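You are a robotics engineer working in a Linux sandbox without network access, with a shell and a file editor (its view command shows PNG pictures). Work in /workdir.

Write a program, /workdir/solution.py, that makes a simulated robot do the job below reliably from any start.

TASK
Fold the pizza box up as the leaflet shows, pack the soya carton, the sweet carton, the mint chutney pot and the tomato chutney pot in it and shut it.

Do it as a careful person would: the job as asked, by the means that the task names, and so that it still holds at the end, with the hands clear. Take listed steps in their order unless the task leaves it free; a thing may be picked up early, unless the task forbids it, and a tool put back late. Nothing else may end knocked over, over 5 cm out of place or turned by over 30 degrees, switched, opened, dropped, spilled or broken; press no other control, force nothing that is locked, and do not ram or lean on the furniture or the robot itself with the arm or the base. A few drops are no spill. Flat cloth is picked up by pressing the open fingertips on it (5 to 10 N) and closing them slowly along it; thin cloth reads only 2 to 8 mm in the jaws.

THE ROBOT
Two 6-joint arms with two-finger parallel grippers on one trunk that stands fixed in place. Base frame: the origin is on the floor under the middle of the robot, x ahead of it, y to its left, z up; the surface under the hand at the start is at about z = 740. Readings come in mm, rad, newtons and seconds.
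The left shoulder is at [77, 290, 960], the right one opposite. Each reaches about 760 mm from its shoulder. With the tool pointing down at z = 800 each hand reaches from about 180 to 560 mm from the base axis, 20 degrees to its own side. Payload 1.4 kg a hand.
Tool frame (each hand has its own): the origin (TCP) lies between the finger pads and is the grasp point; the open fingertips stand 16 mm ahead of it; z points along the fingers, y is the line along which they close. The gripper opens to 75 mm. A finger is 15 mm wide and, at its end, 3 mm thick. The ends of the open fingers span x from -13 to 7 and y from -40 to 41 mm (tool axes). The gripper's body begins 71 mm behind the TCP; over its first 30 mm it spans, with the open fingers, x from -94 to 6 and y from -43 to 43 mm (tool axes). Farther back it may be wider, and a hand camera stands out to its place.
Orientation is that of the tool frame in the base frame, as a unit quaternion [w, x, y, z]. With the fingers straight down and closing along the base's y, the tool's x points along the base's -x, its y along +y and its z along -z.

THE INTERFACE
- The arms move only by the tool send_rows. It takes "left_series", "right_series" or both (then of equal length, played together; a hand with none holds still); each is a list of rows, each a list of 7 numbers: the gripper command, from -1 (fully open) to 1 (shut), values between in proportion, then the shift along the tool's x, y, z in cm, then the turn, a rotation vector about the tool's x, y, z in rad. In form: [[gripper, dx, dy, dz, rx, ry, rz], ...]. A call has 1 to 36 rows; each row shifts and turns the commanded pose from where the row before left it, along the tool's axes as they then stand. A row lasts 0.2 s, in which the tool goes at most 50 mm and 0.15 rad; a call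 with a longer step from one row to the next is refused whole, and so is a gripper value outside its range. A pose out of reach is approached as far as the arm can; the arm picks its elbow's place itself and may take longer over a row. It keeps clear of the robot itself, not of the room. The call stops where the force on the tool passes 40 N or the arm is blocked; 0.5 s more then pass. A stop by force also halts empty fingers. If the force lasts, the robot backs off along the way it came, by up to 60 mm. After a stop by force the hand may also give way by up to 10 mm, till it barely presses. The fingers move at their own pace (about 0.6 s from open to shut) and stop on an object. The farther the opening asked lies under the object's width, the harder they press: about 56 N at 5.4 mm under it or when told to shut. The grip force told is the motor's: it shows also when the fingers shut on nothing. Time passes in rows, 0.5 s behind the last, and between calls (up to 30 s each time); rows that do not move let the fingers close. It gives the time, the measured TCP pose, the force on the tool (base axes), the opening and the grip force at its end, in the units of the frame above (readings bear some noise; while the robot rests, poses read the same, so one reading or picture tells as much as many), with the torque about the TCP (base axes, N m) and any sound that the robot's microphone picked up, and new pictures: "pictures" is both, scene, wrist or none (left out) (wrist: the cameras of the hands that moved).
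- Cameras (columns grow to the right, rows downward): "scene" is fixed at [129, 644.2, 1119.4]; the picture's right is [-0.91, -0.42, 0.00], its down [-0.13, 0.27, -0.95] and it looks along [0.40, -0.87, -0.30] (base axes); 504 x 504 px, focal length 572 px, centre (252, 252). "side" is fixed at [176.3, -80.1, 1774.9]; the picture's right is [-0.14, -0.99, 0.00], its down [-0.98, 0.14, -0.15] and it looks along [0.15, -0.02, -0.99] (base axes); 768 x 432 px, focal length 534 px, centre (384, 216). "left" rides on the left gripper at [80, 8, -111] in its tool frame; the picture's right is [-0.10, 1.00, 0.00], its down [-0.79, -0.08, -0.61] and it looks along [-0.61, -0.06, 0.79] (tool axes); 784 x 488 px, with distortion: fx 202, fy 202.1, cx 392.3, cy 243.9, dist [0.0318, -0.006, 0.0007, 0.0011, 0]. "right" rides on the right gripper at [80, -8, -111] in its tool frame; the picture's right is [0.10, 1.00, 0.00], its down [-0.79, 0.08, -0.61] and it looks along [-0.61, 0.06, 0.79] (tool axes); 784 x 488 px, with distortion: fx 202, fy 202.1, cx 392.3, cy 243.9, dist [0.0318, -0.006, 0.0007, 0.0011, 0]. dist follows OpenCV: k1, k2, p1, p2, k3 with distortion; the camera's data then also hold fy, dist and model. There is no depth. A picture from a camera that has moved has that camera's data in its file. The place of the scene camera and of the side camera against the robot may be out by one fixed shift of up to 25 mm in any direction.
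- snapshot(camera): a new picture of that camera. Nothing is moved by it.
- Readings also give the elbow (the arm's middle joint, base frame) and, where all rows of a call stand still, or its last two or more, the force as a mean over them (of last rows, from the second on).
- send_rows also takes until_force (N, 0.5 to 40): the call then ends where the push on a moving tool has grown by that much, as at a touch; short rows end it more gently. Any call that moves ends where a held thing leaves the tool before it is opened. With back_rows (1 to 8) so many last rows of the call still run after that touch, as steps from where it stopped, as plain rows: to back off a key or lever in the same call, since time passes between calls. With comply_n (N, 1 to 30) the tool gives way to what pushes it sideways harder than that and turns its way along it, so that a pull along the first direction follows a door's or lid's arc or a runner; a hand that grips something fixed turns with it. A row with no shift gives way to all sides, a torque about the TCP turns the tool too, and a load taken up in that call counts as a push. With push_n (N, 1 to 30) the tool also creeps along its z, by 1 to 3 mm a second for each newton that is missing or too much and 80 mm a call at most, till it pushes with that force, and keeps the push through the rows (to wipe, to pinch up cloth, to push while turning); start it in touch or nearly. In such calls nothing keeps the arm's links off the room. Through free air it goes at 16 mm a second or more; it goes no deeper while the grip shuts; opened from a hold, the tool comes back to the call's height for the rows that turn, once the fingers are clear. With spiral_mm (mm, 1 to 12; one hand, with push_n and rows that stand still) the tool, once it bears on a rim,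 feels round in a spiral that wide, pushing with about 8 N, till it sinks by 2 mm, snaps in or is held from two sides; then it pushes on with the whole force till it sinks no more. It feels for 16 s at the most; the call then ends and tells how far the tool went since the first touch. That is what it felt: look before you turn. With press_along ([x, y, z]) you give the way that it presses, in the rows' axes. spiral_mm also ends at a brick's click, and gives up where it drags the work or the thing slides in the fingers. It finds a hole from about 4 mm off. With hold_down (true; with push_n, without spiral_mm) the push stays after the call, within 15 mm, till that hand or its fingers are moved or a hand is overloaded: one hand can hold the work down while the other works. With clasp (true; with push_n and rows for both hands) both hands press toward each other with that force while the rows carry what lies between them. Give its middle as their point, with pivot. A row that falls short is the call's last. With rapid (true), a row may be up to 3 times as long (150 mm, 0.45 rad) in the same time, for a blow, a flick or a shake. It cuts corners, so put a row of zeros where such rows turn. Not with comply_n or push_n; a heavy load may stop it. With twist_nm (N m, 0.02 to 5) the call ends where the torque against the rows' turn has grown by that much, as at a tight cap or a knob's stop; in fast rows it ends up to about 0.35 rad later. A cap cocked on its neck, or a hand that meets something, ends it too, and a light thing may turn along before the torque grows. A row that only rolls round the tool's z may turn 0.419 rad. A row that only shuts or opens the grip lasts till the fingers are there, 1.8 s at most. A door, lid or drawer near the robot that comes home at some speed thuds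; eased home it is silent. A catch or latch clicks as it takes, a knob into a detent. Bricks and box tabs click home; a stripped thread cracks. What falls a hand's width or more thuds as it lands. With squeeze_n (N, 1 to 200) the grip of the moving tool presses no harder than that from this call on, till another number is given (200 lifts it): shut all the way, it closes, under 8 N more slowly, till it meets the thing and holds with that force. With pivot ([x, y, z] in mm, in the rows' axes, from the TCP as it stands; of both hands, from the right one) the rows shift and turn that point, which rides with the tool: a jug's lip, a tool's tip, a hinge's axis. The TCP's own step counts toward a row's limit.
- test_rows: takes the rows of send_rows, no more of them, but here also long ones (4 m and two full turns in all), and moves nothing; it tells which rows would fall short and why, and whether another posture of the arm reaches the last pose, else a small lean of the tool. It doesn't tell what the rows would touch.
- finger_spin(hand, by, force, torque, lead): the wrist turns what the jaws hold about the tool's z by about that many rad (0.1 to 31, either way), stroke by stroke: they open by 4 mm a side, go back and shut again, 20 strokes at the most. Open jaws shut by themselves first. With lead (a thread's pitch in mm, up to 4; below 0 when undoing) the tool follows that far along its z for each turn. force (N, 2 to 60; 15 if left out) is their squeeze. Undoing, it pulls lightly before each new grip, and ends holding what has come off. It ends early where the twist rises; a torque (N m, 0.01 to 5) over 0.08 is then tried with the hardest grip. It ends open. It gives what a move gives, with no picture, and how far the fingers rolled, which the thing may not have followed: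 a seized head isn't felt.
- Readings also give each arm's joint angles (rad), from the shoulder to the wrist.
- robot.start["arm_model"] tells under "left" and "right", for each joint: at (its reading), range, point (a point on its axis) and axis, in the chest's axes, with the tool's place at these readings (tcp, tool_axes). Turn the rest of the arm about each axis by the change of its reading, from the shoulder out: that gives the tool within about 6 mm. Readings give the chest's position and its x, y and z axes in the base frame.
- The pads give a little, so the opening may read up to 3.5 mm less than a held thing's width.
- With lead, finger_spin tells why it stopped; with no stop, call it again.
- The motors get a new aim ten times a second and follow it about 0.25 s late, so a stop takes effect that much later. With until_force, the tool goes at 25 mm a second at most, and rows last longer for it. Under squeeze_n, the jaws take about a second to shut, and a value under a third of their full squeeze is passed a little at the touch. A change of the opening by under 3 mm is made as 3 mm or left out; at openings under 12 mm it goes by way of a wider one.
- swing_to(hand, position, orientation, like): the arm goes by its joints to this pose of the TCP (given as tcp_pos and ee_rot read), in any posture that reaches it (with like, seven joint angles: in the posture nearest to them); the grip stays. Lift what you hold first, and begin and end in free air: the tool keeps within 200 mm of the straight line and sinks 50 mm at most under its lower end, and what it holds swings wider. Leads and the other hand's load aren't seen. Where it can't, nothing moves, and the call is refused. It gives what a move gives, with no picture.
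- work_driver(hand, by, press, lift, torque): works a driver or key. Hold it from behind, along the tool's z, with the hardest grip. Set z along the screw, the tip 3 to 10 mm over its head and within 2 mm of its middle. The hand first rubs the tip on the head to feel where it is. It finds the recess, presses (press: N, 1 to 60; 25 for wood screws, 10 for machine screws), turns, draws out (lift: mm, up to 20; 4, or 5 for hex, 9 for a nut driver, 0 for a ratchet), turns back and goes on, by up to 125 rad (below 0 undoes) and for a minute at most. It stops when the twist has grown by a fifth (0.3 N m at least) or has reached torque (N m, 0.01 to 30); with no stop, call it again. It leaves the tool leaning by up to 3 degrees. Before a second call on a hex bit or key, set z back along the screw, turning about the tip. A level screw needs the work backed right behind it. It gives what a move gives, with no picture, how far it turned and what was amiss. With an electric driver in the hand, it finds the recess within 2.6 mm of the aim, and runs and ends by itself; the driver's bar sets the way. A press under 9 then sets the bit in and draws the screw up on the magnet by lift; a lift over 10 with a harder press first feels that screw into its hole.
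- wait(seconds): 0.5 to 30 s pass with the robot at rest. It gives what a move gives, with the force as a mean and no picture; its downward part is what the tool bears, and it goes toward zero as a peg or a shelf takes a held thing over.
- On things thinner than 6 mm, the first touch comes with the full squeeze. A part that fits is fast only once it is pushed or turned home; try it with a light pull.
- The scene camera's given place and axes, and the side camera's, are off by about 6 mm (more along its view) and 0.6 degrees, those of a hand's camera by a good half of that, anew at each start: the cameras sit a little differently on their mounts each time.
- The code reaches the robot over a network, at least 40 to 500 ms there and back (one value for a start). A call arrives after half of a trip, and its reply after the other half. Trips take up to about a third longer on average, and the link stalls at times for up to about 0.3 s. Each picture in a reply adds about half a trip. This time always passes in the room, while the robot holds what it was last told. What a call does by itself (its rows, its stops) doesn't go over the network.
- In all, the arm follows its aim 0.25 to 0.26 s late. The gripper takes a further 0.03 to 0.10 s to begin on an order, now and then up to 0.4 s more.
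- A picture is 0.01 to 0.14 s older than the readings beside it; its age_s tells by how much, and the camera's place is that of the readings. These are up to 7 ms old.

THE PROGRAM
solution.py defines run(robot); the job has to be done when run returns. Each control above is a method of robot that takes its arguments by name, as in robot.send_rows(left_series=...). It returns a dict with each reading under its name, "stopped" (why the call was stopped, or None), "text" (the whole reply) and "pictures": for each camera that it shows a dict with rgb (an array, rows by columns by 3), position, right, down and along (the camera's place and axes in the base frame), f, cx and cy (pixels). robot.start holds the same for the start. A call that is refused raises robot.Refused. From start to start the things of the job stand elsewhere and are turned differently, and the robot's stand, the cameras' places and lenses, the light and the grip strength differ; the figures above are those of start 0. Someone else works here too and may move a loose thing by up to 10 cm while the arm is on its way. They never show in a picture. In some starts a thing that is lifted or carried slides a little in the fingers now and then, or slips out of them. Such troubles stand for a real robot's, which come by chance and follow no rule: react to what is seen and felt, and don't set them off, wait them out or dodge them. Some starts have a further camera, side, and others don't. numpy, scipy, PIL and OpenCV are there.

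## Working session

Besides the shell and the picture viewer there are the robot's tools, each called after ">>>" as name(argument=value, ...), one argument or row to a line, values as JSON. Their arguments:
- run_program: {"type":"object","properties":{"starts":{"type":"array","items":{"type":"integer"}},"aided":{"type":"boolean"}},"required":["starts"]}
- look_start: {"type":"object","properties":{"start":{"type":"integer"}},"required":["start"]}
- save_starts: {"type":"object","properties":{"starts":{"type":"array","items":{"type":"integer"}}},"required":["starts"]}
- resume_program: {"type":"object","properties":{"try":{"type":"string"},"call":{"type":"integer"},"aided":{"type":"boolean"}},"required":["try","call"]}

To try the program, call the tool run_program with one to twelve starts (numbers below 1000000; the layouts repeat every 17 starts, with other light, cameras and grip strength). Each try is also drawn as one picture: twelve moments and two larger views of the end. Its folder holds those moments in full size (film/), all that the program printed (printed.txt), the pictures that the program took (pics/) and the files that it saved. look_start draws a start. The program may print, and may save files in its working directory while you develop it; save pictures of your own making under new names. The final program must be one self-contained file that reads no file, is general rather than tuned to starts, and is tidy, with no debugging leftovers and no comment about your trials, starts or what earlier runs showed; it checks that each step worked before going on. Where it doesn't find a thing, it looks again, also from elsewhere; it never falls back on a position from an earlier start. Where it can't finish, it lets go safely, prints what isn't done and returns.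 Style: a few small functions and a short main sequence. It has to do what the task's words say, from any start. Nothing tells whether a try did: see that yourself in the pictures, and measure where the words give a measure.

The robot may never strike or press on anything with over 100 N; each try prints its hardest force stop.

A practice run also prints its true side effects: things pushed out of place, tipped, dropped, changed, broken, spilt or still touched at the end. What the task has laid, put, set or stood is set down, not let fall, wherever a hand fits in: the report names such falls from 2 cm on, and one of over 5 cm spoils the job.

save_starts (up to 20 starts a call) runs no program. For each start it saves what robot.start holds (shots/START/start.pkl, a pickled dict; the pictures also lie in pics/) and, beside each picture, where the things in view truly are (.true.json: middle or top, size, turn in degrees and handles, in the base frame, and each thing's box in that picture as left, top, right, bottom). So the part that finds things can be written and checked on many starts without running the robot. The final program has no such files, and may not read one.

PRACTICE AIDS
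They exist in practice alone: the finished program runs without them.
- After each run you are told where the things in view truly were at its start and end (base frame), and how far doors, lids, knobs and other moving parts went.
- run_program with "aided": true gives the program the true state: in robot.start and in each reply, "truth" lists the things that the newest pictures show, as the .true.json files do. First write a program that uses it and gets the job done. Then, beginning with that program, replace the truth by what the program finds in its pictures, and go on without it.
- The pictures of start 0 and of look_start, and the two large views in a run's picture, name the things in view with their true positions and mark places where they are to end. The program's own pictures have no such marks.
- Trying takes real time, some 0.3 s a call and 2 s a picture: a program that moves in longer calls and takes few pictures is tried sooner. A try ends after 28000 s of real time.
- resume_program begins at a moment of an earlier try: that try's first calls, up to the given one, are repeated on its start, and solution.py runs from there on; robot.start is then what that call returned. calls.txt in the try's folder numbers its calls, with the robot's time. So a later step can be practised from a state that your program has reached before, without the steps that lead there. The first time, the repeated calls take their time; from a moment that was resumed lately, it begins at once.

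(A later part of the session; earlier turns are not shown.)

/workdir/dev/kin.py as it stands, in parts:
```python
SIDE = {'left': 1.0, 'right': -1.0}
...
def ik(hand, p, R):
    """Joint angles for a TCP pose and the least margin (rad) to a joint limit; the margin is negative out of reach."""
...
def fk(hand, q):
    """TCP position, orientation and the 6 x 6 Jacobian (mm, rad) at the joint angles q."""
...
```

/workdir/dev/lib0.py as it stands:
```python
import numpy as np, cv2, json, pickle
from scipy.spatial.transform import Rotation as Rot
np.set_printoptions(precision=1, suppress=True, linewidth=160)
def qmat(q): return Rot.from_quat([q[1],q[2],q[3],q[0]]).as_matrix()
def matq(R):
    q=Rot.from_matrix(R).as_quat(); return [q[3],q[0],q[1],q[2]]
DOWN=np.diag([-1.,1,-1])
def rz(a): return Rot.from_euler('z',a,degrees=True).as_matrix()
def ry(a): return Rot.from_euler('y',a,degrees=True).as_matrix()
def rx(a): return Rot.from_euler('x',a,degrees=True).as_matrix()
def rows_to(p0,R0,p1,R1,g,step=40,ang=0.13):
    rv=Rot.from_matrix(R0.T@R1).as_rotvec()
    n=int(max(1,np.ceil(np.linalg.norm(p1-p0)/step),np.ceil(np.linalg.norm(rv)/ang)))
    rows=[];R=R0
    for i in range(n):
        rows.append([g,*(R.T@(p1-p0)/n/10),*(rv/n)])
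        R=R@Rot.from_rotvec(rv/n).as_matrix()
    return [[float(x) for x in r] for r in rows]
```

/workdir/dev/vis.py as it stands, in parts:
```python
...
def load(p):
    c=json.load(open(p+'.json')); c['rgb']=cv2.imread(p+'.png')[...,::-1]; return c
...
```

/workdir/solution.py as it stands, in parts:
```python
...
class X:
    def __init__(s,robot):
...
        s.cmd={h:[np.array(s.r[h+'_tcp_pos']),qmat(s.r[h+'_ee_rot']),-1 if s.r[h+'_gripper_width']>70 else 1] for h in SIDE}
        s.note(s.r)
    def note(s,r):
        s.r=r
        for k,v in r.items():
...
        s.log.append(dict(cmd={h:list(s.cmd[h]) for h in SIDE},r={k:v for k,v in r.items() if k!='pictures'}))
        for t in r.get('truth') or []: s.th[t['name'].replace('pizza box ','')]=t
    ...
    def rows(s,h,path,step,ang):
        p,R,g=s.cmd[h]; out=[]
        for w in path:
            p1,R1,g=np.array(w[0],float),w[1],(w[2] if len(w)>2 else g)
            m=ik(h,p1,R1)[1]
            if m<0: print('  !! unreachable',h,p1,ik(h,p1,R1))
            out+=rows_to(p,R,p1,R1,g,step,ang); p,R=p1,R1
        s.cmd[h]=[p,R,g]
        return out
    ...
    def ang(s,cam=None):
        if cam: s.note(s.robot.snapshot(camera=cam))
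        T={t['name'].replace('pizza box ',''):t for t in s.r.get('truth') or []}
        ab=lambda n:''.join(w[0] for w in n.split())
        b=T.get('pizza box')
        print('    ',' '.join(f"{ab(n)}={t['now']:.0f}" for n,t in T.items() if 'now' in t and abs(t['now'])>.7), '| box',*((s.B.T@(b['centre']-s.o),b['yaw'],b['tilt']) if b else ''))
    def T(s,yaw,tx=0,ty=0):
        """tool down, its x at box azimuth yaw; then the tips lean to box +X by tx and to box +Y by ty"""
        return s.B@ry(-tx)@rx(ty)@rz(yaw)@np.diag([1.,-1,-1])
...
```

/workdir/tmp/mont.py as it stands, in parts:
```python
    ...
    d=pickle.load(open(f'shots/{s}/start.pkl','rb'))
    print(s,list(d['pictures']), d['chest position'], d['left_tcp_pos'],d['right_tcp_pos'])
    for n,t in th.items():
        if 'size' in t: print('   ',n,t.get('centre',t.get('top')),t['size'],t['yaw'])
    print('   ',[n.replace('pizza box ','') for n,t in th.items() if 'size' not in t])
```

```bash
cd /workdir; ./pr | grep -E '##|!!' | head -5; cat > tmp/a.py <<'EOF'
exec(open('dev/lib0.py').read()); exec(open('dev/kin.py').read())
import glob
np.set_printoptions(precision=2)
d=sorted(glob.glob('runs/*'))[-1]
log=pickle.load(open(d+'/log.pkl','rb'))
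for h in SIDE:
    E=[];T=[];Q=[];QC=[];dp=[]
    for l in log[1:]:
        r=l['r']
        if h+'_joint angles' not in r: continue
        q=np.delete(r[h+'_joint angles'],2); qc=ik(h,*l['cmd'][h][:2])[0]
        p,R,J=fk(h,q); dp.append(p-r[h+'_tcp_pos'])
        tau=J.T@np.r_[np.array(r[h+'_force'])/1000,r[h+'_ft_torque']]
        E.append(qc-q);T.append(tau);Q.append(q);QC.append(qc)
    E,T,Q,QC=map(np.array,(E,T,Q,QC))
    print(h,'fk err',np.mean(dp,0),np.std(dp,0))
    for j in range(6):
        A=np.c_[E[:,j],np.ones(len(E))]; c=np.linalg.lstsq(A,T[:,j],rcond=None)[0]
        print(j,c,'res',np.std(T[:,j]-A@c).round(3),'tau sd',T[:,j].std().round(2),'E free mrad pct',np.percentile(E[:112,j]*1000,[2,25,50,75,98]))
    np.savez('tmp/'+h,E=E,T=T,Q=Q,QC=QC)
z=np.load('tmp/right.npz')
np.set_printoptions(precision=0,linewidth=200)
for i in list(range(8,40)): print(i,'dqc',(z['QC'][i]-z['QC'][i-1])*1000,'dq',(z['Q'][i]-z['Q'][i-1])*1000,'E',z['E'][i]*1000)
EOF
python3 tmp/a.py
```

```text
left fk err [ 0.01 -0.    0.02] [0.21 0.2  0.22]
0 [-20.55  -0.01] res 0.218 tau sd 0.24 E free mrad pct [-7.04 -5.04 -0.96  2.88  5.37]
1 [17.41  0.27] res 0.36 tau sd 0.39 E free mrad pct [-19.7  -15.56 -11.57   5.04  13.29]
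2 [-55.96  -0.03] res 0.627 tau sd 0.89 E free mrad pct [-13.35  -6.98   7.14  12.6   21.63]
3 [15.9  -0.12] res 0.585 tau sd 0.6 E free mrad pct [-17.87  -7.38  -3.28   2.96  10.15]
4 [-0.12  0.  ] res 0.107 tau sd 0.11 E free mrad pct [-11.36  -6.8   -1.57   4.14   8.85]
5 [-5.17 -0.  ] res 0.059 tau sd 0.07 E free mrad pct [-11.84  -7.71  -2.13   4.9   11.03]
right fk err [ 0.01 -0.02 -0.02] [0.28 0.26 0.24]
0 [-40.05  -0.03] res 0.306 tau sd 0.39 E free mrad pct [-7.68 -2.98  0.98  4.99  9.28]
1 [-59.94  -0.27] res 1.08 tau sd 1.67 E free mrad pct [-17.74 -12.3    4.58  10.26  17.73]
2 [-78.5    0.09] res 0.504 tau sd 1.1 E free mrad pct [-20.01  -8.87   1.08   9.22  15.14]
3 [-6.01  0.05] res 0.661 tau sd 0.68 E free mrad pct [-15.98  -7.93  -0.67   3.63  10.18]
4 [-4.65  0.01] res 0.144 tau sd 0.15 E free mrad pct [-13.39  -6.68  -0.03   4.93  11.37]
5 [-4.2  0. ] res 0.084 tau sd 0.09 E free mrad pct [-11.03  -5.5    0.23   6.39  10.61]
8 dqc [ 171. -299.  427. -340. -328.  590.] dq [ 164. -272.  403. -326. -330.  569.] E [  8. -12.  11.  -8.  -2.  11.]
9 dqc [0. 0. 0. 0. 0. 0.] dq [0. 0. 0. 0. 0. 0.] E [  8. -12.  11.  -8.  -2.  11.]
10 dqc [ 25.  31. -55.  34.  35.   4.] dq [ 28.   9. -31.  21.  28.   9.] E [  6.  10. -13.   5.   5.   5.]
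11 dqc [0. 0. 0. 0. 0. 0.] dq [ 0.  0.  0.  0. -2. -2.] E [  6.  10. -13.   5.   7.   7.]
12 dqc [ 29.   5. -10.   3.  25.  39.] dq [26.  2. -6.  1. 23. 38.] E [  8.  13. -17.   7.   9.   9.]
13 dqc [0. 0. 0. 0. 0. 0.] dq [2. 0. 0. 0. 1. 2.] E [  6.  13. -17.   7.   8.   7.]
14 dqc [ 22.  13. -11.   5.  11.   3.] dq [ 19.  12. -12.   6.   7.   3.] E [ 10.  14. -16.   6.  11.   7.]
15 dqc [0. 0. 0. 0. 0. 0.] dq [2. 0. 0. 0. 4. 0.] E [  8.  14. -16.   6.   7.   7.]
16 dqc [   1.  461. -745.  583.  -61. -409.] dq [   3.  457. -741.  582.  -47. -392.] E [  6.  18. -20.   8.  -7. -10.]
17 dqc [0. 0. 0. 0. 0. 0.] dq [0. 0. 0. 0. 0. 0.] E [  6.  18. -20.   8.  -7. -10.]
18 dqc [ 11.  25. -44.  24.  21.  22.] dq [  9.  30. -51.  28.   7.   5.] E [  8.  13. -13.   4.   8.   7.]
19 dqc [0. 0. 0. 0. 0. 0.] dq [ 2.  0. -2.  0. -2.  0.] E [  6.  13. -11.   4.  10.   7.]
20 dqc [  3.  34. -54.  34. -22. -14.] dq [  5.  26. -43.  27.  -5.  -3.] E [  4.  21. -22.  11.  -8.  -3.]
21 dqc [0. 0. 0. 0. 0. 0.] dq [0. 0. 0. 0. 0. 0.] E [  4.  21. -22.  11.  -8.  -3.]
22 dqc [ -0.  -6.  39. -43.   6. -17.] dq [  0.   4.   1. -21.   0. -16.] E [  4.  10.  16. -11.  -2.  -4.]
23 dqc [0. 0. 0. 0. 0. 0.] dq [ 0.  0.  4. -2.  0.  0.] E [ 4. 10. 12. -9. -2. -4.]
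24 dqc [-185. -359.  503. -103.   15.  682.] dq [-178. -336.  504. -105.   10.  670.] E [ -3. -12.  11.  -7.   3.   8.]
25 dqc [0. 0. 0. 0. 0. 0.] dq [0. 0. 0. 0. 0. 0.] E [ -3. -12.  11.  -7.   3.   8.]
26 dqc [ -8. -15.  43. -59. -10.  -4.] dq [ -5. -14.  39. -52.  -1.   0.] E [ -6. -14.  15. -14.  -6.   3.]
27 dqc [0. 0. 0. 0. 0. 0.] dq [ 0.  0.  0. -2.  0.  0.] E [ -6. -14.  15. -12.  -6.   3.]
28 dqc [ 21. -32.  35. -30.  13.  40.] dq [  7. -36.  41. -33.   5.  35.] E [  8. -10.   9.  -9.   2.   8.]
29 dqc [0. 0. 0. 0. 0. 0.] dq [ 1.  2.  0.  0. -2.  0.] E [  7. -12.   9.  -9.   4.   8.]
30 dqc [ 15. -21.  36. -37.  14.   3.] dq [ 14. -16.  30. -32.  11.   2.] E [  8. -17.  15. -13.   7.  10.]
31 dqc [0. 0. 0. 0. 0. 0.] dq [0. 0. 0. 0. 0. 0.] E [  8. -17.  15. -13.   7.  10.]
32 dqc [  -79.   265.  -215.  -202.  -592. -1072.] dq [  -69.   234.  -185.  -223.  -575. -1058.] E [ -2.  13. -15.   8. -10.  -4.]
33 dqc [0. 0. 0. 0. 0. 0.] dq [0. 0. 0. 0. 0. 0.] E [ -2.  13. -15.   8. -10.  -4.]
34 dqc [-21.   5.   4.   8. -17. -47.] dq [-21.   8.  -5.   9. -17. -44.] E [ -3.  11.  -6.   7. -10.  -7.]
35 dqc [0. 0. 0. 0. 0. 0.] dq [ 0.  0.  0.  2.  0. -1.] E [ -3.  11.  -6.   5. -10.  -6.]
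36 dqc [ 21.  -5.  23. -62.  28.  36.] dq [  7.   2.   7. -48.   9.  22.] E [11.  4.  9. -9.  9.  8.]
37 dqc [0. 0. 0. 0. 0. 0.] dq [0. 0. 0. 0. 0. 0.] E [11.  4.  9. -9.  9.  8.]
38 dqc [-14.  17.  -6. -29. -35.  16.] dq [ -2.  11.   0. -22. -14.  13.] E [ -1.  10.   4. -16. -12.  11.]
39 dqc [0. 0. 0. 0. 0. 0.] dq [0. 0. 0. 0. 0. 0.] E [ -1.  10.   4. -16. -12.  11.]
```

```bash
cd /workdir; cat > tmp/a.py <<'EOF'
exec(open('dev/lib0.py').read()); exec(open('dev/kin.py').read())
import glob
d='runs/008_start3'
log=pickle.load(open(d+'/log.pkl','rb'))
h='right'
np.set_printoptions(precision=1,linewidth=200)
for i,l in enumerate(log):
    if i<114 or 'left_mean force' not in l['r']: continue
    r=l['r']
    q=ik(h,np.array(r[h+'_tcp_pos']),qmat(r[h+'_ee_rot']))[0]; qc=ik(h,*l['cmd'][h][:2])[0]
    p,R,J=fk(h,q)
    tip=p+R@[0,0,16]; Jt=J[:3]+np.cross(J[3:].T,R@[0,0,16]).T
    E=qc-q
    F=-np.linalg.solve(Jt[:,:3].T/1000,80*E[:3])
    print(i,'tip',tip,'E',(E*1000).round(),'F3',F,'Fread',np.array(r[h+'_mean force']),'tau_wrist*10',-10*Jt[:,3:].T@F/1000)
EOF
python3 tmp/a.py
```

```text
117 tip [ 414.2 -170.9  742.5] E [  1.  41.  19. -57.   2. -10.] F3 [-0.4 -0.4  9.6] Fread [-3.2 -0.2 10.7] tau_wrist*10 [-2.2 -4.4 -0.2]
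119 tip [ 414.1 -170.7  742.3] E [  1.  37.  27. -37.  -7.  -8.] F3 [2.1 0.5 7.1] Fread [ 0.4  1.4 11.1] tau_wrist*10 [ 5.1 -3.9  1. ]
121 tip [ 414.8 -171.5  742.7] E [ -6.  50.  -0. -61.  -8. -16.] F3 [-6.9 -1.2 15.3] Fread [-5.3 -0.5 11.2] tau_wrist*10 [-19.3  -3.1  -3.2]
123 tip [ 415.  -172.2  742.5] E [-18.  35.  30. -63.  -4. -22.] F3 [1.2 4.6 6. ] Fread [-1.6  3.3 12.2] tau_wrist*10 [7.4 3.8 1. ]
125 tip [ 413.8 -169.5  742.4] E [  9.  42.  12. -53. -17.   5.] F3 [-1.6 -2.5 11.1] Fread [-2.6 -1.5  9.5] tau_wrist*10 [-7.6 -7.9 -0.9]
127 tip [ 414.9 -171.4  742.5] E [ -6.  37.  23. -59. -17. -12.] F3 [0.5 1.5 7.6] Fread [-1.4  0.6  9.6] tau_wrist*10 [ 2.1 -1.4  0.4]
129 tip [ 410.4 -172.   748.2] E [ -6. -22.   8.  -0.  -9. -12.] F3 [ 4.4  2.9 -8.2] Fread [ 0.9  1.1 -1.1] tau_wrist*10 [14.5  4.7  2.2]
133 tip [ 368.1 -231.8  739.7] E [ -7.  55.  14. -63.   2.  -1.] F3 [-5.7  0.7 18.8] Fread [-6.  -0.8 18.9] tau_wrist*10 [-4.8  3.6 -0.9]
135 tip [ 368.2 -231.9  739.3] E [ -8.  45.  23. -39.   2.  -2.] F3 [-2.   1.6 13.4] Fread [-4.2 -0.4 19. ] tau_wrist*10 [ 3.   3.8 -0.9]
137 tip [ 368.6 -231.8  739.8] E [ -5.  64.   2. -78.   4.   0.] F3 [-9.8 -0.9 24.5] Fread [-8.8 -1.7 21.1] tau_wrist*10 [-14.5   2.6  -0.7]
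139 tip [ 368.7 -232.6  739.4] E [ -9.  50.  19. -69.  33. -19.] F3 [-3.6  1.6 16.1] Fread [-4.6  0.7 19.1] tau_wrist*10 [-0.9  5.5 -1.4]
141 tip [ 368.6 -229.8  739.8] E [ 11.  52.  19. -66.   3.   9.] F3 [-3.  -3.6 16.8] Fread [-4.5 -3.1 20.4] tau_wrist*10 [-1.4 -5.2  1.2]
143 tip [ 369.1 -231.6  739.9] E [ -9.  53.  16. -62.  -3. -12.] F3 [-5.   1.1 17.8] Fread [-5.1 -0.5 20.5] tau_wrist*10 [-3.2  4.1 -1. ]
145 tip [ 363.  -233.1  750. ] E [ -5. -14.  -2.   5.   2. -12.] F3 [ 1.6  1.8 -5.2] Fread [ 0.1  0.7 -1.5] tau_wrist*10 [ 2.7  2.5 -0.6]
149 tip [ 473.5 -159.1  741.4] E [  1.  37.  11. -38. -10.  -6.] F3 [-2.3 -1.   8.5] Fread [-2.7 -1.4  6.7] tau_wrist*10 [-6.1  2.2 -1. ]
151 tip [ 473.3 -158.8  740.9] E [  1.  30.  24. -21.  -8.  -7.] F3 [2.3 0.6 4.5] Fread [ 1.9 -0.6  8.4] tau_wrist*10 [6.5 1.5 1.1]
153 tip [ 473.8 -158.6  741.4] E [  1.  43.  -2. -52.  -8.  -6.] F3 [-6.7 -2.5 12. ] Fread [-5.5 -2.   8.4] tau_wrist*10 [-18.7   2.9  -3.2]
155 tip [ 474.2 -160.7  741.1] E [ -5.  27.  26. -48.   9. -18.] F3 [3.  2.  3.4] Fread [ 1.2 -0.2  8.7] tau_wrist*10 [8.8 3.7 1.5]
157 tip [ 473.6 -157.6  741.2] E [ 22.  30.  23. -52.   3.  -2.] F3 [ 2.9 -3.2  4.7] Fread [ 1.3 -3.6  9.6] tau_wrist*10 [ 5.3 -5.2  0.9]
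159 tip [ 473.8 -158.2  741.2] E [  4.  32.  18. -41.   1. -19.] F3 [ 0.5 -0.6  6.1] Fread [ 0.2 -1.4  8.8] tau_wrist*10 [0.9 1.  0.1]
161 tip [ 468.4 -159.9  746.9] E [  4. -17.   1.   6.  -1. -11.] F3 [ 2.8  0.2 -4.9] Fread [ 2.2 -0.2 -1.3] tau_wrist*10 [ 7.3 -2.7  1.3]
```

```bash
cd /workdir; cat > tmp/a.py <<'EOF'
exec(open('dev/lib0.py').read()); exec(open('dev/kin.py').read())
from scipy.optimize import least_squares
log=pickle.load(open('runs/008_start3/log.pkl','rb'))
np.set_printoptions(precision=3,linewidth=200)
D=[]
for h in SIDE:
  for i,l in enumerate(log):
    if 'left_mean force' not in l['r']: continue
    r=l['r']
    q=ik(h,np.array(r[h+'_tcp_pos']),qmat(r[h+'_ee_rot']))[0]; qc=ik(h,*l['cmd'][h][:2])[0]
    p,R,J=fk(h,q); J=J.copy(); J[:3]/=1000
    D.append((J,qc-q,np.array(r[h+'_mean force']),np.array(r[h+'_ft_torque'])))
def f(v,mode):
    out=[]
    for J,E,F,M in D:
        tau=-v[:6]*E
        w=np.ones(6); w[3:]=v[8]
        W=np.diag([1,1,1,v[6],v[6],v[6]])
        A=(J.T@W)*w[:,None]
        x=W@np.linalg.solve(A.T@A+v[7]**2*np.eye(6),A.T@(tau*w))
        out+=[*(x[:3]-F),*((x[3:]-M)*5)]
    return np.array(out)
s=least_squares(f,[80,80,80,10,10,10,.1,.01,1],args=(0,))
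print(s.x,s.fun.reshape(-1,6).std(0))
EOF
python3 tmp/a.py
```

```text
[25.231 62.669  8.265 16.777  2.499  4.702 -0.    -0.    26.598] [1.989 0.649 1.327 0.547 1.092 0.321]
```

```bash
cd /workdir; cat > dev/x.py <<'EOF'
TIP=np.array([0,0,16.])
KP=np.array([80,80,80,12,10,10.])
LAG=np.array([6,12,13,8,7,7.])*1e-3
class X:
    def __init__(s,robot):
        s.robot=robot; s.r=robot.start; s.th={}; s.log=[]
        s.cmd={h:[np.array(s.r[h+'_tcp_pos']),qmat(s.r[h+'_ee_rot']),-1 if s.r[h+'_gripper_width']>70 else 1] for h in SIDE}
        s.ref={h:[*s.cmd[h],np.zeros(3)] for h in SIDE}
        s.b={h:np.zeros(6) for h in SIDE}; s.trim={h:np.zeros(6) for h in SIDE}
        s.note(s.r)
    def note(s,r):
        s.r=r
        for k,v in r.items():
            if not (k.startswith(('left_','right_','chest','stopped')) or 'allow a turn' in k or k in('t','text','truth','pictures','arm_model','taken')): print('  ##',k,':',str(v)[:260])
        s.log.append(dict(cmd={h:list(s.cmd[h]) for h in SIDE},ref={h:list(s.ref[h]) for h in SIDE},r={k:v for k,v in r.items() if k!='pictures'}))
        for t in r.get('truth') or []: s.th[t['name'].replace('pizza box ','')]=t
    def box(s):
        t=s.th['pizza box']; s.o=np.array([*t['centre'][:2],740.]); s.B=rz(t['yaw']); return s.o,s.B
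    def W(s,*p): return s.o+s.B@np.array(p,float)
    def pose(s,h): return np.array(s.r[h+'_tcp_pos']),qmat(s.r[h+'_ee_rot'])
    def rows(s,h,path,step,ang):
        out=[]
        for w in path:
            p0,R0,g0,F0=s.ref[h]
            p1,R1=w[:2]; g1=g0 if w[2] is None else w[2]; F1=w[3]
            m=ik(h,p1,R1)[1]
            if m<0: print('  !! unreachable',h,p1,ik(h,p1,R1))
            rv=Rot.from_matrix(R0.T@R1).as_rotvec()
            n=int(max(1,np.ceil(np.linalg.norm(p1-p0)/step),np.ceil(np.linalg.norm(rv)/ang),np.ceil(np.linalg.norm(F1-F0)/1.5)))
            q0=ik(h,p0,R0)[0]
            for i in range(1,n+1):
                u=i/n; p=p0+u*(p1-p0); R=R0@Rot.from_rotvec(u*rv).as_matrix(); F=F0+u*(F1-F0)
                q=ik(h,p,R)[0]; J=fk(h,q)[2]
                s.b[h]=np.clip(s.b[h]+2*(q-q0),-LAG,LAG); q0=q
                tau=J.T@np.r_[F/1000,np.cross(R@TIP,F)/1000]
                pc,Rc,_=fk(h,q+s.b[h]+s.trim[h]+tau/KP)
                out+=rows_to(*s.cmd[h][:2],pc,Rc,g0+u*(g1-g0),49,.149); s.cmd[h]=[pc,Rc,g0+u*(g1-g0)]
            s.ref[h]=[p1,R1,g1,F1]
        return out
    def go(s,h,path,step=35,ang=.11,still=0,tag='',**kw):
        rows=s.rows(h,path,step,ang); rows+=[[s.cmd[h][2],0,0,0,0,0,0]]*still
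        for i in range(0,len(rows),36):
            k=dict(kw)
            if i+36<len(rows): k.pop('pictures',None)
            s.note(s.robot.send_rows(**{h+'_series':rows[i:i+36]},**k))
        if tag is not None: s.show(h,tag)
        return s.r
    def tip(s,h):
        p,R=s.pose(h); return s.B.T@(p+R@TIP-s.o)
    def show(s,h,tag=''):
        p,R=s.pose(h)
        print(f"{tag:6s}{h[0]} tip",s.tip(h),'err',s.B.T@(p+R@TIP-s.ref[h][0]-s.ref[h][1]@TIP),'F',(s.B.T@s.r[h+'_force']).round(),'w',round(s.r[h+'_gripper_width']),s.r['stopped'] or '',s.angs())
    def angs(s):
        T={t['name'].replace('pizza box ',''):t for t in s.r.get('truth') or []}
        ab=lambda n:''.join(w[0] for w in n.split())
        b=T.get('pizza box')
        return ' '.join(f"{ab(n)}={t['now']:.0f}" for n,t in T.items() if 'now' in t and abs(t['now'])>.7)+(f" | box {(s.B.T@(b['centre']-s.o)).round()} {b['yaw']:.0f} {b['tilt']}" if b else '')
    def look(s,cam):
        s.note(s.robot.snapshot(camera=cam)); print('  look',cam,s.angs())
    def T(s,yaw,tx=0,ty=0):
        """tool down, its x at box azimuth yaw; then the tips lean to box +X by tx and to box +Y by ty"""
        return s.B@ry(-tx)@rx(ty)@rz(yaw)@np.diag([1.,-1,-1])
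    def at(s,p,R,g=None,F=(0,0,0),off=(0,0,16)):
        return (s.W(*p)-R@np.array(off,float),R,g,s.B@np.array(F,float))
    def wait(s,t=1):
        s.note(s.robot.wait(seconds=t)); print('  wait',s.angs())
    def end(s): pickle.dump(s.log,open('log.pkl','wb')); print('\n'*3000+' '*3000)
EOF
cat > dev/e1.py <<'EOF'
def run(robot):
    x=X(robot); x.box()
    R=x.T(90,-15,0)
    x.go('right',[x.at((155,60,150),R,1)])
    L=x.T(-60,0,35)
    x.go('left',[x.at((-20,-60,150),L,1),x.at((-20,-60,20),L)],still=2)
    x.go('left',[x.at((-20,-60,3),L),x.at((-20,-60,3),L,F=(0,0,-10))],step=5,pictures='wrist')
    x.go('right',[x.at((146,40,20),R)])
    x.go('right',[x.at((146,40,-1),R),x.at((146,40,-1),R,F=(0,0,-3))],step=5)
    z=x.tip('right')[2]
    x.go('right',[x.at((140,40,z),R,F=(-3,0,-3))],step=2)
    x.go('right',[x.at((138,40,z),R,F=(-5,0,-2))],step=2)
    x.go('right',[x.at((138,40,z),R,F=(-5,0,0))],step=2)
    for a in range(10,100,10):
        c,s=np.cos(np.radians(a)),np.sin(np.radians(a)); r=51.5-a*.1
        x.go('right',[x.at((86.5+r*c+3*s,40,z+r*s),R,F=(-4*c,0,-4*s if a<50 else 0))],step=3)
    x.go('right',[x.at((150,40,40),R)],step=5)
    x.wait(3)
    for d in (75,65,55):
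        x.go('right',[x.at((d,40,35),R)],step=5)
        x.go('right',[x.at((150,40,35),R)],step=8)
    x.wait(10)
    x.look('scene')
    x.end()
EOF
./mk
```

```text
(no output)
```

>>> run_program(
  starts=[3],
  aided=true,
)

```text
start 3: the program ran to its end; ended at 68 s after 27 calls; force stops 0; side effects: snack box is still touched; picture: runs/009_start3/film.png
truly, at the start (base frame, mm): pizza box middle [412.0, -172.0, 741.0], turned -166.0 degrees; soya carton middle [458.0, 156.0, 764.0], turned -88.0 degrees; pizza box inside top [413.0, -173.0, 743.0], turned -166.0 degrees; sweet carton middle [537.0, 159.0, 760.0], turned -88.0 degrees; mint chutney pot middle [305.0, 152.0, 763.0], turned -88.0 degrees; tomato chutney pot middle [380.0, 154.0, 763.0], turned -88.0 degrees; pizza box right front ear middle [276.0, -84.0, 741.0], turned to -0.0 degrees (shut 90.0, open 0.0); pizza box front wall middle [385.0, -58.0, 741.0], turned to -0.0 degrees (shut 90.0, open 0.0); pizza box wall top middle [378.0, -30.0, 741.0], turned to -0.0 degrees (shut 90.0, open 0.0); pizza box inner wall middle [372.0, -3.0, 741.0], turned to 0.0 degrees (shut 90.0, open 0.0); pizza box right side middle [304.0, -198.0, 741.0], turned to 0.0 degrees (shut 90.0, open 0.0); pizza box left front ear middle [493.0, -31.0, 741.0], turned to -0.0 degrees (shut 90.0, open 0.0); pizza box left side middle [521.0, -145.0, 741.0], turned to 0.0 degrees (shut 90.0, open 0.0); pizza box right back ear middle [331.0, -311.0, 741.0], turned to 0.0 degrees (shut 90.0, open 0.0); pizza box back wall middle [440.0, -285.0, 741.0], turned to -0.0 degrees (shut 90.0, open 0.0); snack board middle [420.0, 155.0, 744.0], turned -88.0 degrees
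truly, at the end (base frame, mm): pizza box middle [413.0, -172.0, 741.0], turned -166.0 degrees; soya carton middle [458.0, 156.0, 764.0], turned -88.0 degrees; pizza box inside top [413.0, -173.0, 743.0], turned -166.0 degrees; sweet carton middle [537.0, 159.0, 760.0], turned -88.0 degrees; mint chutney pot middle [305.0, 152.0, 763.0], turned -88.0 degrees; tomato chutney pot middle [380.0, 154.0, 763.0], turned -88.0 degrees; pizza box front wall middle [385.0, -58.0, 741.0], turned to 0.0 degrees (shut 90.0, open 0.0); pizza box right side middle [304.0, -198.0, 741.0], turned to 0.0 degrees (shut 90.0, open 0.0); pizza box wall top middle [378.0, -31.0, 741.0], turned to -0.0 degrees (shut 90.0, open 0.0); pizza box right back ear middle [332.0, -311.0, 741.0], turned to 0.0 degrees (shut 90.0, open 0.0); pizza box inner wall middle [372.0, -3.0, 741.0], turned to -0.0 degrees (shut 90.0, open 0.0); pizza box left front ear middle [493.0, -31.0, 741.0], turned to 0.0 degrees (shut 90.0, open 0.0); pizza box left side middle [521.0, -145.0, 741.0], turned to 0.0 degrees (shut 90.0, open 0.0); pizza box right front ear middle [276.0, -84.0, 741.0], turned to 0.0 degrees (shut 90.0, open 0.0); pizza box back wall middle [440.0, -285.0, 741.0], turned to 0.0 degrees (shut 90.0, open 0.0); pizza box left back ear middle [548.0, -258.0, 741.0], turned to 0.0 degrees (shut 90.0, open 0.0)
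truly, parts that move: pizza box right front ear turns from 90 (shut) to 0 (open) degrees: -0 at the start, -0 to -0 on the way, 0 at the end; pizza box front wall turns from 90 (shut) to 0 (open) degrees: -0 at the start, -0 to -0 on the way, 0 at the end; pizza box wall top turns from 90 (shut) to 0 (open) degrees: -0 at the start, -0 to -0 on the way, -0 at the end; pizza box inner wall turns from 90 (shut) to 0 (open) degrees: 0 at the start, 0 to 0 on the way, -0 at the end; pizza box right side turns from 90 (shut) to 0 (open) degrees: 0 at the start, 0 to 0 on the way, 0 at the end; pizza box left front ear turns from 90 (shut) to 0 (open) degrees: -0 at the start, -0 to -0 on the way, 0 at the end; pizza box left side turns from 90 (shut) to 0 (open) degrees: 0 at the start, 0 to 0 on the way, 0 at the end; pizza box right back ear turns from 90 (shut) to 0 (open) degrees: 0 at the start, 0 to 0 on the way, 0 at the end
```

```bash
cd /workdir; ./pr
```

```text
runs/009_start3
      r tip [156.   59.3 150.4] err [ 1.  -0.7  0.4] F [-1. -1.  2.] w 0   | box [0. 0. 1.] -166 0
      l tip [-18.1 -60.3  18.7] err [ 1.9 -0.3 -1.3] F [-0.  0.  1.] w 0   | box [0. 0. 1.] -166 0
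      l tip [-18.8 -63.2  -0.6] err [ 1.2 -3.2 -3.6] F [ 2. -3. 12.] w 0   | box [0. 0. 1.] -166 0
      r tip [150.8  40.   18.1] err [ 4.8 -0.  -1.9] F [0. 2. 1.] w 0   | box [0. 0. 1.] -166 0
      r tip [151.9  40.1  -2.5] err [ 5.9  0.1 -1.5] F [ 3. -1. 12.] w 0   | box [0. 0. 1.] -166 0
      r tip [150.3  40.6  -1.9] err [10.3  0.6  0.6] F [12. -5. 18.] w 0   | box [0. 0. 1.] -166 0
      r tip [149.7  40.8  -1.7] err [11.7  0.8  0.8] F [14. -3. 17.] w 0   | box [0. 0. 1.] -166 0
      r tip [149.6  40.7  -1.6] err [11.6  0.7  0.9] F [13. -3. 16.] w 0   | box [0. 0. 1.] -166 0
      r tip [103.3  34.4  19.9] err [-33.4  -5.6  13.7] F [ 1. -1. -2.] w 0   | box [0. 0. 1.] -166 0
      r tip [104.2  35.4  26.9] err [-29.9  -4.6  12.5] F [ 1. -1. -2.] w 0   | box [0. 0. 1.] -166 0
      r tip [105.7  34.8  31.6] err [-24.3  -5.2   9.9] F [-0. -1. -2.] w 0   | box [0. 0. 1.] -166 0
      r tip [105.5  35.6  35.1] err [-19.3  -4.4   7. ] F [-0. -2. -3.] w 0   | box [0. 0. 1.] -166 0
      r tip [97.4 35.7 42.8] err [-21.3  -4.3   9.7] F [ 0. -1. -1.] w 0   | box [0. 0. 1.] -166 0
      r tip [93.2 38.  46.4] err [-18.6  -2.    9.5] F [ 1. -1.  1.] w 0   | box [0. 0. 1.] -166 0
      r tip [92.6 38.8 43.3] err [-11.9  -1.2   4. ] F [ 2. -2.  0.] w 0   | box [0. 0. 1.] -166 0
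      r tip [91.6 40.3 41.9] err [-5.4  0.3  1.6] F [ 2. -0.  0.] w 0   | box [0. 0. 1.] -166 0
      r tip [89.2 41.4 39. ] err [-0.3  1.4 -1. ] F [3. 1. 1.] w 0   | box [0. 0. 1.] -166 0
      r tip [151.3  40.4  39.9] err [ 1.3  0.4 -0.1] F [-4.  0. -2.] w 0   | box [0. 0. 1.] -166 0
  wait  | box [0. 0. 1.] -166 0
      r tip [74.1 41.1 35.3] err [-0.9  1.1  0.3] F [ 2. -1.  1.] w 0   | box [-1.  0.  1.] -166 0
      r tip [152.4  40.6  33.4] err [ 2.4  0.6 -1.6] F [-2. -0. -1.] w 0   | box [-1.  0.  1.] -166 0
      r tip [65.3 41.  34.7] err [ 0.3  1.  -0.3] F [ 2. -1. -1.] w 0   | box [-1.  0.  1.] -166 0
      r tip [151.6  40.8  34.7] err [ 1.6  0.8 -0.3] F [-0.  3. -1.] w 0   | box [-1.  0.  1.] -166 0
      r tip [55.2 41.  34.7] err [ 0.2  1.  -0.3] F [ 3. -0.  1.] w 0   | box [-1.  0.  1.] -166 0
      r tip [149.7  40.1  35.3] err [-0.3  0.1  0.3] F [-2.  0. -2.] w 0   | box [-1.  0.  1.] -166 0
  wait  | box [-1.  0.  1.] -166 0
  look scene  | box [-1.  0.  1.] -166 0
```

```bash
cd /workdir; cat > tmp/a.py <<'EOF'
exec(open('dev/lib0.py').read()); exec(open('dev/kin.py').read())
np.set_printoptions(precision=2,linewidth=200)
for run,h,idx in (('009_start3','right',range(4,11)),('009_start3','left',[2,3,4,5]),('008_start3','right',[117,119,121,123,125,133,135,137,139,141])):
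  log=pickle.load(open(f'runs/{run}/log.pkl','rb'))
  for i in idx:
    l=log[i];r=l['r']
    q=ik(h,np.array(r[h+'_tcp_pos']),qmat(r[h+'_ee_rot']))[0]; qc=ik(h,*l['cmd'][h][:2])[0]
    p,R,J=fk(h,q); F=np.array(r.get(h+'_mean force',r[h+'_force']))
    Jt=J[:3]+np.cross(J[3:].T,R@[0,0,16]).T
    print(h[0],i,'E',((qc-q)*1000).round(),'-JtF',-Jt.T@F/1000,'-J[F,M]',-J.T@np.r_[F/1000,r[h+'_ft_torque']],'M',r[h+'_ft_torque'])
EOF
python3 tmp/a.py
```

```text
r 4 E [  2.  11.   5. -11.   8.   1.] -JtF [ 0.36  0.1  -0.04 -0.07 -0.34  0.01] -J[F,M] [ 0.32  0.06 -0.08 -0.1  -0.29  0.04] M [-0.01, 0.04, 0.03]
r 5 E [ -2.  20.   8.   2. -11.   2.] -JtF [-0.23  1.76  0.63  0.04 -0.35  0.02] -J[F,M] [-0.26  1.72  0.59  0.   -0.34  0.06] M [0.0, 0.03, 0.04]
r 6 E [ -15.   29.  -28. -105.   -7.  -30.] -JtF [-1.02  1.13 -2.54 -1.86  0.26 -0.34] -J[F,M] [-0.9   1.3  -2.37 -1.69  0.11 -0.44] M [0.0, -0.07, -0.1]
r 7 E [ -11.   26.  -44. -150.    9.  -37.] -JtF [-0.68  0.45 -3.72 -2.46  0.12 -0.44] -J[F,M] [-0.54  0.63 -3.54 -2.28  0.01 -0.56] M [0.02, -0.03, -0.13]
r 8 E [ -11.   20.  -43. -167.   19.  -38.] -JtF [-0.67  0.37 -3.61 -2.38  0.15 -0.42] -J[F,M] [-0.63  0.51 -3.46 -2.24  0.05 -0.45] M [-0.01, -0.01, -0.03]
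r 9 E [ -1.  -5. -12.  13.   6.  -2.] -JtF [-0.23 -0.52 -0.62 -0.29  0.24 -0.06] -J[F,M] [-0.18 -0.45 -0.55 -0.22  0.2  -0.09] M [0.01, -0.05, -0.04]
r 10 E [ 1. -6. -5.  0.  2.  0.] -JtF [-0.18 -0.67 -0.93 -0.44  0.24 -0.08] -J[F,M] [-0.11 -0.61 -0.88 -0.38  0.21 -0.16] M [0.03, -0.02, -0.07]
l 2 E [  3.  12.   8.  -5. -10.  -9.] -JtF [ 0.18  0.85  0.74  0.35 -0.01 -0.  ] -J[F,M] [ 0.25  0.77  0.67  0.27 -0.05 -0.07] M [0.04, 0.03, 0.07]
l 3 E [  4.  74.  46.  59.  35. -12.] -JtF [-0.07  5.58  2.49  0.3   0.65 -0.16] -J[F,M] [-0.03  5.64  2.55  0.36  0.56 -0.14] M [-0.06, -0.1, 0.03]
l 4 E [  4.  76.  42.  64.  34. -14.] -JtF [ 0.1   5.32  2.74  0.59  0.52 -0.13] -J[F,M] [ 0.15  5.32  2.74  0.59  0.42 -0.12] M [-0.02, -0.07, 0.04]
l 5 E [  4.  76.  42.  65.  37. -11.] -JtF [ 0.21  5.2   2.65  0.56  0.48 -0.12] -J[F,M] [ 0.25  5.17  2.62  0.53  0.38 -0.11] M [0.01, -0.05, 0.03]
r 117 E [  1.  41.  19. -57.   2. -10.] -JtF [-0.34  3.16  0.74 -0.85 -0.23 -0.14] -J[F,M] [-0.35  3.14  0.72 -0.87 -0.2  -0.13] M [0.01, 0.08, 0.01]
r 119 E [  1.  37.  27. -37.  -7.  -8.] -JtF [-0.46  4.15  2.5   0.22 -0.28  0.05] -J[F,M] [-0.5   4.11  2.45  0.17 -0.24  0.08] M [0.04, 0.05, 0.04]
r 121 E [ -6.  50.  -0. -61.  -8. -16.] -JtF [-0.53  2.87 -0.05 -1.42 -0.13 -0.24] -J[F,M] [-0.45  2.91 -0.01 -1.38 -0.16 -0.32] M [-0.02, 0.04, -0.08]
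r 123 E [-18.  35.  30. -63.  -4. -22.] -JtF [-1.38  4.33  2.24 -0.11  0.14 -0.03] -J[F,M] [-1.32  4.33  2.24 -0.11  0.08 -0.09] M [0.0, 0.0, -0.06]
r 125 E [  9.  42.  12. -53. -17.   5.] -JtF [ 0.2   2.7   0.48 -0.86 -0.46 -0.12] -J[F,M] [ 0.19  2.69  0.47 -0.87 -0.44 -0.11] M [-0.01, 0.06, 0.01]
r 133 E [ -7.  55.  14. -63.   2.  -1.] -JtF [-0.17  4.25  0.81 -0.65  0.12 -0.03] -J[F,M] [-0.19  4.14  0.71 -0.75  0.12 -0.01] M [-0.01, 0.09, 0.03]
r 135 E [ -8.  45.  23. -39.   2.  -2.] -JtF [-0.15  4.7   1.74 -0.05  0.11 -0.03] -J[F,M] [-0.16  4.62  1.66 -0.13  0.08 -0.01] M [-0.03, 0.03, 0.01]
r 137 E [ -5.  64.   2. -78.   4.   0.] -JtF [-0.08  4.27 -0.14 -1.39  0.08 -0.03] -J[F,M] [-0.12  4.24 -0.16 -1.41  0.08  0.01] M [-0.01, 0.05, 0.04]
r 139 E [ -9.  50.  19. -69.  33. -19.] -JtF [-0.51  4.7   1.62 -0.23  0.44 -0.11] -J[F,M] [-0.47  4.58  1.5  -0.35  0.43 -0.16] M [0.03, 0.09, -0.03]
r 141 E [ 11.  52.  19. -66.   3.   9.] -JtF [ 0.65  4.93  1.57 -0.32 -0.37  0.09] -J[F,M] [ 0.6   4.83  1.47 -0.43 -0.3   0.12] M [0.01, 0.07, 0.04]
```

```bash
cd /workdir; sed -i 's/KP=np.array(\[80,80,80,12,10,10.\])/KP=np.array([80,80,80,10,10,10.])/' dev/x.py; cat >> dev/x.py <<'EOF'
    def q(s,h): return ik(h,*s.pose(h))[0]
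    def settle(s,h,n=3,tol=1.2):
        for i in range(n):
            p,R=s.pose(h); pr,Rr=s.ref[h][:2]
            if np.linalg.norm(p+R@TIP-pr-Rr@TIP)<tol: break
            e=ik(h,pr,Rr)[0]-s.q(h)
            s.trim[h]+=e
            s.go(h,[(pr,Rr,None,s.ref[h][3])],tag=None)
        s.show(h,f'set{i}')
    def pt(s,h,off):
        p,R=s.pose(h); return s.B.T@(p+R@np.array(off,float)-s.o)
EOF
cat > dev/e1.py <<'EOF'
def run(robot):
    x=X(robot); x.box()
    R=x.T(90,-9,0); off=(0,37.5,16)
    print(x.B.T@R)
    x.go('right',[x.at((155,60,150),R,-1,off=off)])
    L=x.T(-60,0,35)
    x.go('left',[x.at((-40,-60,150),L,1),x.at((-40,-60,20),L)],still=2)
    x.go('left',[x.at((-40,-60,3),L),x.at((-40,-60,3),L,F=(0,0,-10))],step=5,pictures='wrist')
    x.go('right',[x.at((141,40,25),R,off=off)])
    x.go('right',[x.at((141,40,10),R,off=off)],step=3); x.settle('right')
    x.go('right',[x.at((141,40,-3),R,off=off)],step=3,pictures='both')
    p=x.pt('right',off); print(p)
    x.go('right',[x.at(p,R,off=off,F=(-3,0,-1))],step=2)
    for a in (2,5,10,20,30,45,60,75,90):
        c,s=np.cos(np.radians(a)),np.sin(np.radians(a)); r=50-a*.15
        x.go('right',[x.at((86.5+r*c+2*s,40,p[2]+r*s),R,off=off,F=(-3+a/45,0,0))],step=1 if a<11 else 3); print(x.pt('right',off))
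    x.go('right',[x.at((120,40,40),R,off=off)],step=5)
    x.wait(3)
    for d in (75,65,55):
        x.go('right',[x.at((d,40,30),R,off=off)],step=5)
        x.go('right',[x.at((120,40,30),R,off=off)],step=8)
    x.wait(10)
    x.look('scene')
    x.end()
EOF
./mk
```

```text
(no output)
```

>>> run_program(
  starts=[3],
  aided=true,
)

```text
start 3: the program ran to its end; ended at 65 s after 29 calls; force stops 0; side effects: snack box is still touched; picture: runs/010_start3/film.png
truly, at the start (base frame, mm): pizza box middle [412.0, -172.0, 741.0], turned -166.0 degrees; soya carton middle [458.0, 156.0, 764.0], turned -88.0 degrees; pizza box inside top [413.0, -173.0, 743.0], turned -166.0 degrees; sweet carton middle [537.0, 159.0, 760.0], turned -88.0 degrees; mint chutney pot middle [305.0, 152.0, 763.0], turned -88.0 degrees; tomato chutney pot middle [380.0, 154.0, 763.0], turned -88.0 degrees; pizza box right front ear middle [276.0, -84.0, 741.0], turned to -0.0 degrees (shut 90.0, open 0.0); pizza box front wall middle [385.0, -58.0, 741.0], turned to -0.0 degrees (shut 90.0, open 0.0); pizza box wall top middle [378.0, -30.0, 741.0], turned to -0.0 degrees (shut 90.0, open 0.0); pizza box inner wall middle [372.0, -3.0, 741.0], turned to 0.0 degrees (shut 90.0, open 0.0); pizza box right side middle [304.0, -198.0, 741.0], turned to 0.0 degrees (shut 90.0, open 0.0); pizza box left front ear middle [493.0, -31.0, 741.0], turned to -0.0 degrees (shut 90.0, open 0.0); pizza box left side middle [521.0, -145.0, 741.0], turned to 0.0 degrees (shut 90.0, open 0.0); pizza box right back ear middle [331.0, -311.0, 741.0], turned to 0.0 degrees (shut 90.0, open 0.0); pizza box back wall middle [440.0, -285.0, 741.0], turned to -0.0 degrees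 (shut 90.0, open 0.0); snack board middle [420.0, 155.0, 744.0], turned -88.0 degrees
truly, at the end (base frame, mm): pizza box middle [412.0, -172.0, 741.0], turned -166.0 degrees; soya carton middle [458.0, 156.0, 764.0], turned -88.0 degrees; pizza box inside top [413.0, -173.0, 743.0], turned -166.0 degrees; sweet carton middle [537.0, 159.0, 760.0], turned -88.0 degrees; mint chutney pot middle [305.0, 152.0, 763.0], turned -88.0 degrees; tomato chutney pot middle [380.0, 154.0, 763.0], turned -88.0 degrees; pizza box front wall middle [385.0, -58.0, 741.0], turned to 0.0 degrees (shut 90.0, open 0.0); pizza box right side middle [304.0, -198.0, 741.0], turned to -0.0 degrees (shut 90.0, open 0.0); pizza box wall top middle [378.0, -31.0, 741.0], turned to -0.0 degrees (shut 90.0, open 0.0); pizza box left front ear middle [493.0, -31.0, 741.0], turned to 0.0 degrees (shut 90.0, open 0.0); pizza box left side middle [521.0, -145.0, 741.0], turned to 0.0 degrees (shut 90.0, open 0.0); pizza box right back ear middle [331.0, -311.0, 742.0], turned to 0.0 degrees (shut 90.0, open 0.0); pizza box inner wall middle [372.0, -3.0, 742.0], turned to -0.0 degrees (shut 90.0, open 0.0); pizza box back wall middle [440.0, -285.0, 741.0], turned to 0.0 degrees (shut 90.0, open 0.0); pizza box right front ear middle [276.0, -84.0, 742.0], turned to 0.0 degrees (shut 90.0, open 0.0); pizza box left back ear middle [548.0, -258.0, 741.0], turned to 0.0 degrees (shut 90.0, open 0.0)
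truly, parts that move: pizza box right front ear turns from 90 (shut) to 0 (open) degrees: -0 at the start, -0 to -0 on the way, 0 at the end; pizza box front wall turns from 90 (shut) to 0 (open) degrees: -0 at the start, -0 to -0 on the way, 0 at the end; pizza box wall top turns from 90 (shut) to 0 (open) degrees: -0 at the start, -0 to -0 on the way, -0 at the end; pizza box inner wall turns from 90 (shut) to 0 (open) degrees: 0 at the start, 0 to 0 on the way, -0 at the end; pizza box right side turns from 90 (shut) to 0 (open) degrees: 0 at the start, 0 to 0 on the way, -0 at the end; pizza box left front ear turns from 90 (shut) to 0 (open) degrees: -0 at the start, -0 to -0 on the way, 0 at the end; pizza box left side turns from 90 (shut) to 0 (open) degrees: 0 at the start, 0 to 0 on the way, 0 at the end; pizza box right back ear turns from 90 (shut) to 0 (open) degrees: 0 at the start, 0 to 0 on the way, 0 at the end
```

```bash
cd /workdir; ./pr
```

```text
runs/010_start3
[[ 0.   1.  -0.2]
 [ 1.  -0.  -0. ]
 [-0.  -0.2 -1. ]]
      r tip [119.6  59.5 156.5] err [ 1.7 -0.5  0.6] F [-1. -1.  1.] w 75   | box [0. 0. 1.] -166 0
      l tip [-37.9 -60.7  20. ] err [ 2.1 -0.7 -0. ] F [-0.  0.  1.] w 0   | box [0. 0. 1.] -166 0
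      l tip [-38.  -63.8  -0.5] err [ 2.  -3.8 -3.5] F [ 2. -2. 11.] w 0   | box [0. 0. 1.] -166 0
      r tip [108.9  42.3  31.5] err [5.  2.3 0.6] F [-1.  1.  2.] w 75   | box [0. 0. 1.] -166 0
      r tip [108.6  40.9  15.2] err [ 4.7  0.9 -0.7] F [-0.  0.  1.] w 75   | box [0. 0. 1.] -166 0
set2  r tip [103.8  39.8  14.4] err [-0.2 -0.2 -1.5] F [-1.  0. -0.] w 75   | box [0. 0. 1.] -166 0
      r tip [97.1 38.9  9.3] err [-6.9 -1.1  6.4] F [1. 0. 5.] w 75   | box [0. 0. 1.] -166 0
[134.   38.9   2.6]
      r tip [64.6 33.3 21. ] err [-32.4  -5.6  12.5] F [ 3.  1. -1.] w 75   | box [0. 0. 1.] -166 0
      r tip [62.4 34.9 26.8] err [-36.8  -5.1  16.6] F [-2. -1. -1.] w 75   | box [0. 0. 1.] -166 0
[98.4 35.3 16.4]
      r tip [64.5 35.  27.4] err [-34.1  -5.   14.6] F [-0.  1. -2.] w 75   | box [0. 0. 1.] -166 0
[100.7  35.5  17.3]
      r tip [58.9 35.2 34. ] err [-38.7  -4.8  17. ] F [ 0. -0. -2.] w 75   | box [0. 0. 1.] -166 0
[94.8 35.7 23.2]
      r tip [58.5 36.8 40.3] err [-35.9  -3.2  15.8] F [ 1.  0. -1.] w 75   | box [0. 0. 1.] -166 0
[94.5 37.3 29.9]
      r tip [55.9 36.5 47.2] err [-33.9  -3.5  15.9] F [ 1. -1. -2.] w 75   | box [0. 0. 1.] -166 0
[92.  37.  37.1]
      r tip [50.9 37.3 54.3] err [-30.5  -2.7  15.2] F [ 0. -1. -1.] w 75   | box [0. 0. 1.] -166 0
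[87.1 37.7 44.3]
      r tip [46.  39.  56.8] err [-25.7  -1.   12.8] F [4. 0. 0.] w 75   | box [0. 0. 1.] -166 0
[82.3 39.5 47.7]
      r tip [39.1 38.7 56.2] err [-22.3  -1.3  10.3] F [ 3. -1.  0.] w 75   | box [0. 0. 1.] -166 0
[75.6 39.2 47.5]
      r tip [32.3 38.8 54.4] err [-19.2  -1.2   9.4] F [5. 0. 0.] w 75   | box [0. 0. 1.] -166 0
[68.9 39.1 46.1]
      r tip [73.2 38.7 52.6] err [-9.7 -1.3  6.7] F [-3.  0. -1.] w 75   | box [0. 0. 1.] -166 0
  wait  | box [0. 0. 1.] -166 0
      r tip [28.3 39.6 43.1] err [-9.6 -0.4  7.2] F [ 3.  0. -0.] w 75   | box [0. 0. 1.] -166 0
      r tip [74.2 39.5 42.2] err [-8.7 -0.5  6.3] F [-2.  1. -2.] w 75   | box [0. 0. 1.] -166 0
      r tip [21.3 40.8 41.7] err [-6.7  0.8  5.9] F [4. 0. 1.] w 75   | box [0. 0. 1.] -166 0
      r tip [75.4 40.5 41.4] err [-7.6  0.5  5.5] F [-2. -0. -2.] w 75   | box [0. 0. 1.] -166 0
      r tip [20.8 41.7 40.8] err [2.8 1.7 4.9] F [5. 0. 3.] w 75   | box [0. 0. 1.] -166 0
      r tip [74.2 39.7 42.4] err [-8.8 -0.3  6.5] F [-2.  0. -1.] w 75   | box [0. 0. 1.] -166 0
  wait  | box [0. 0. 1.] -166 0
  look scene  | box [0. 0. 1.] -166 0
```

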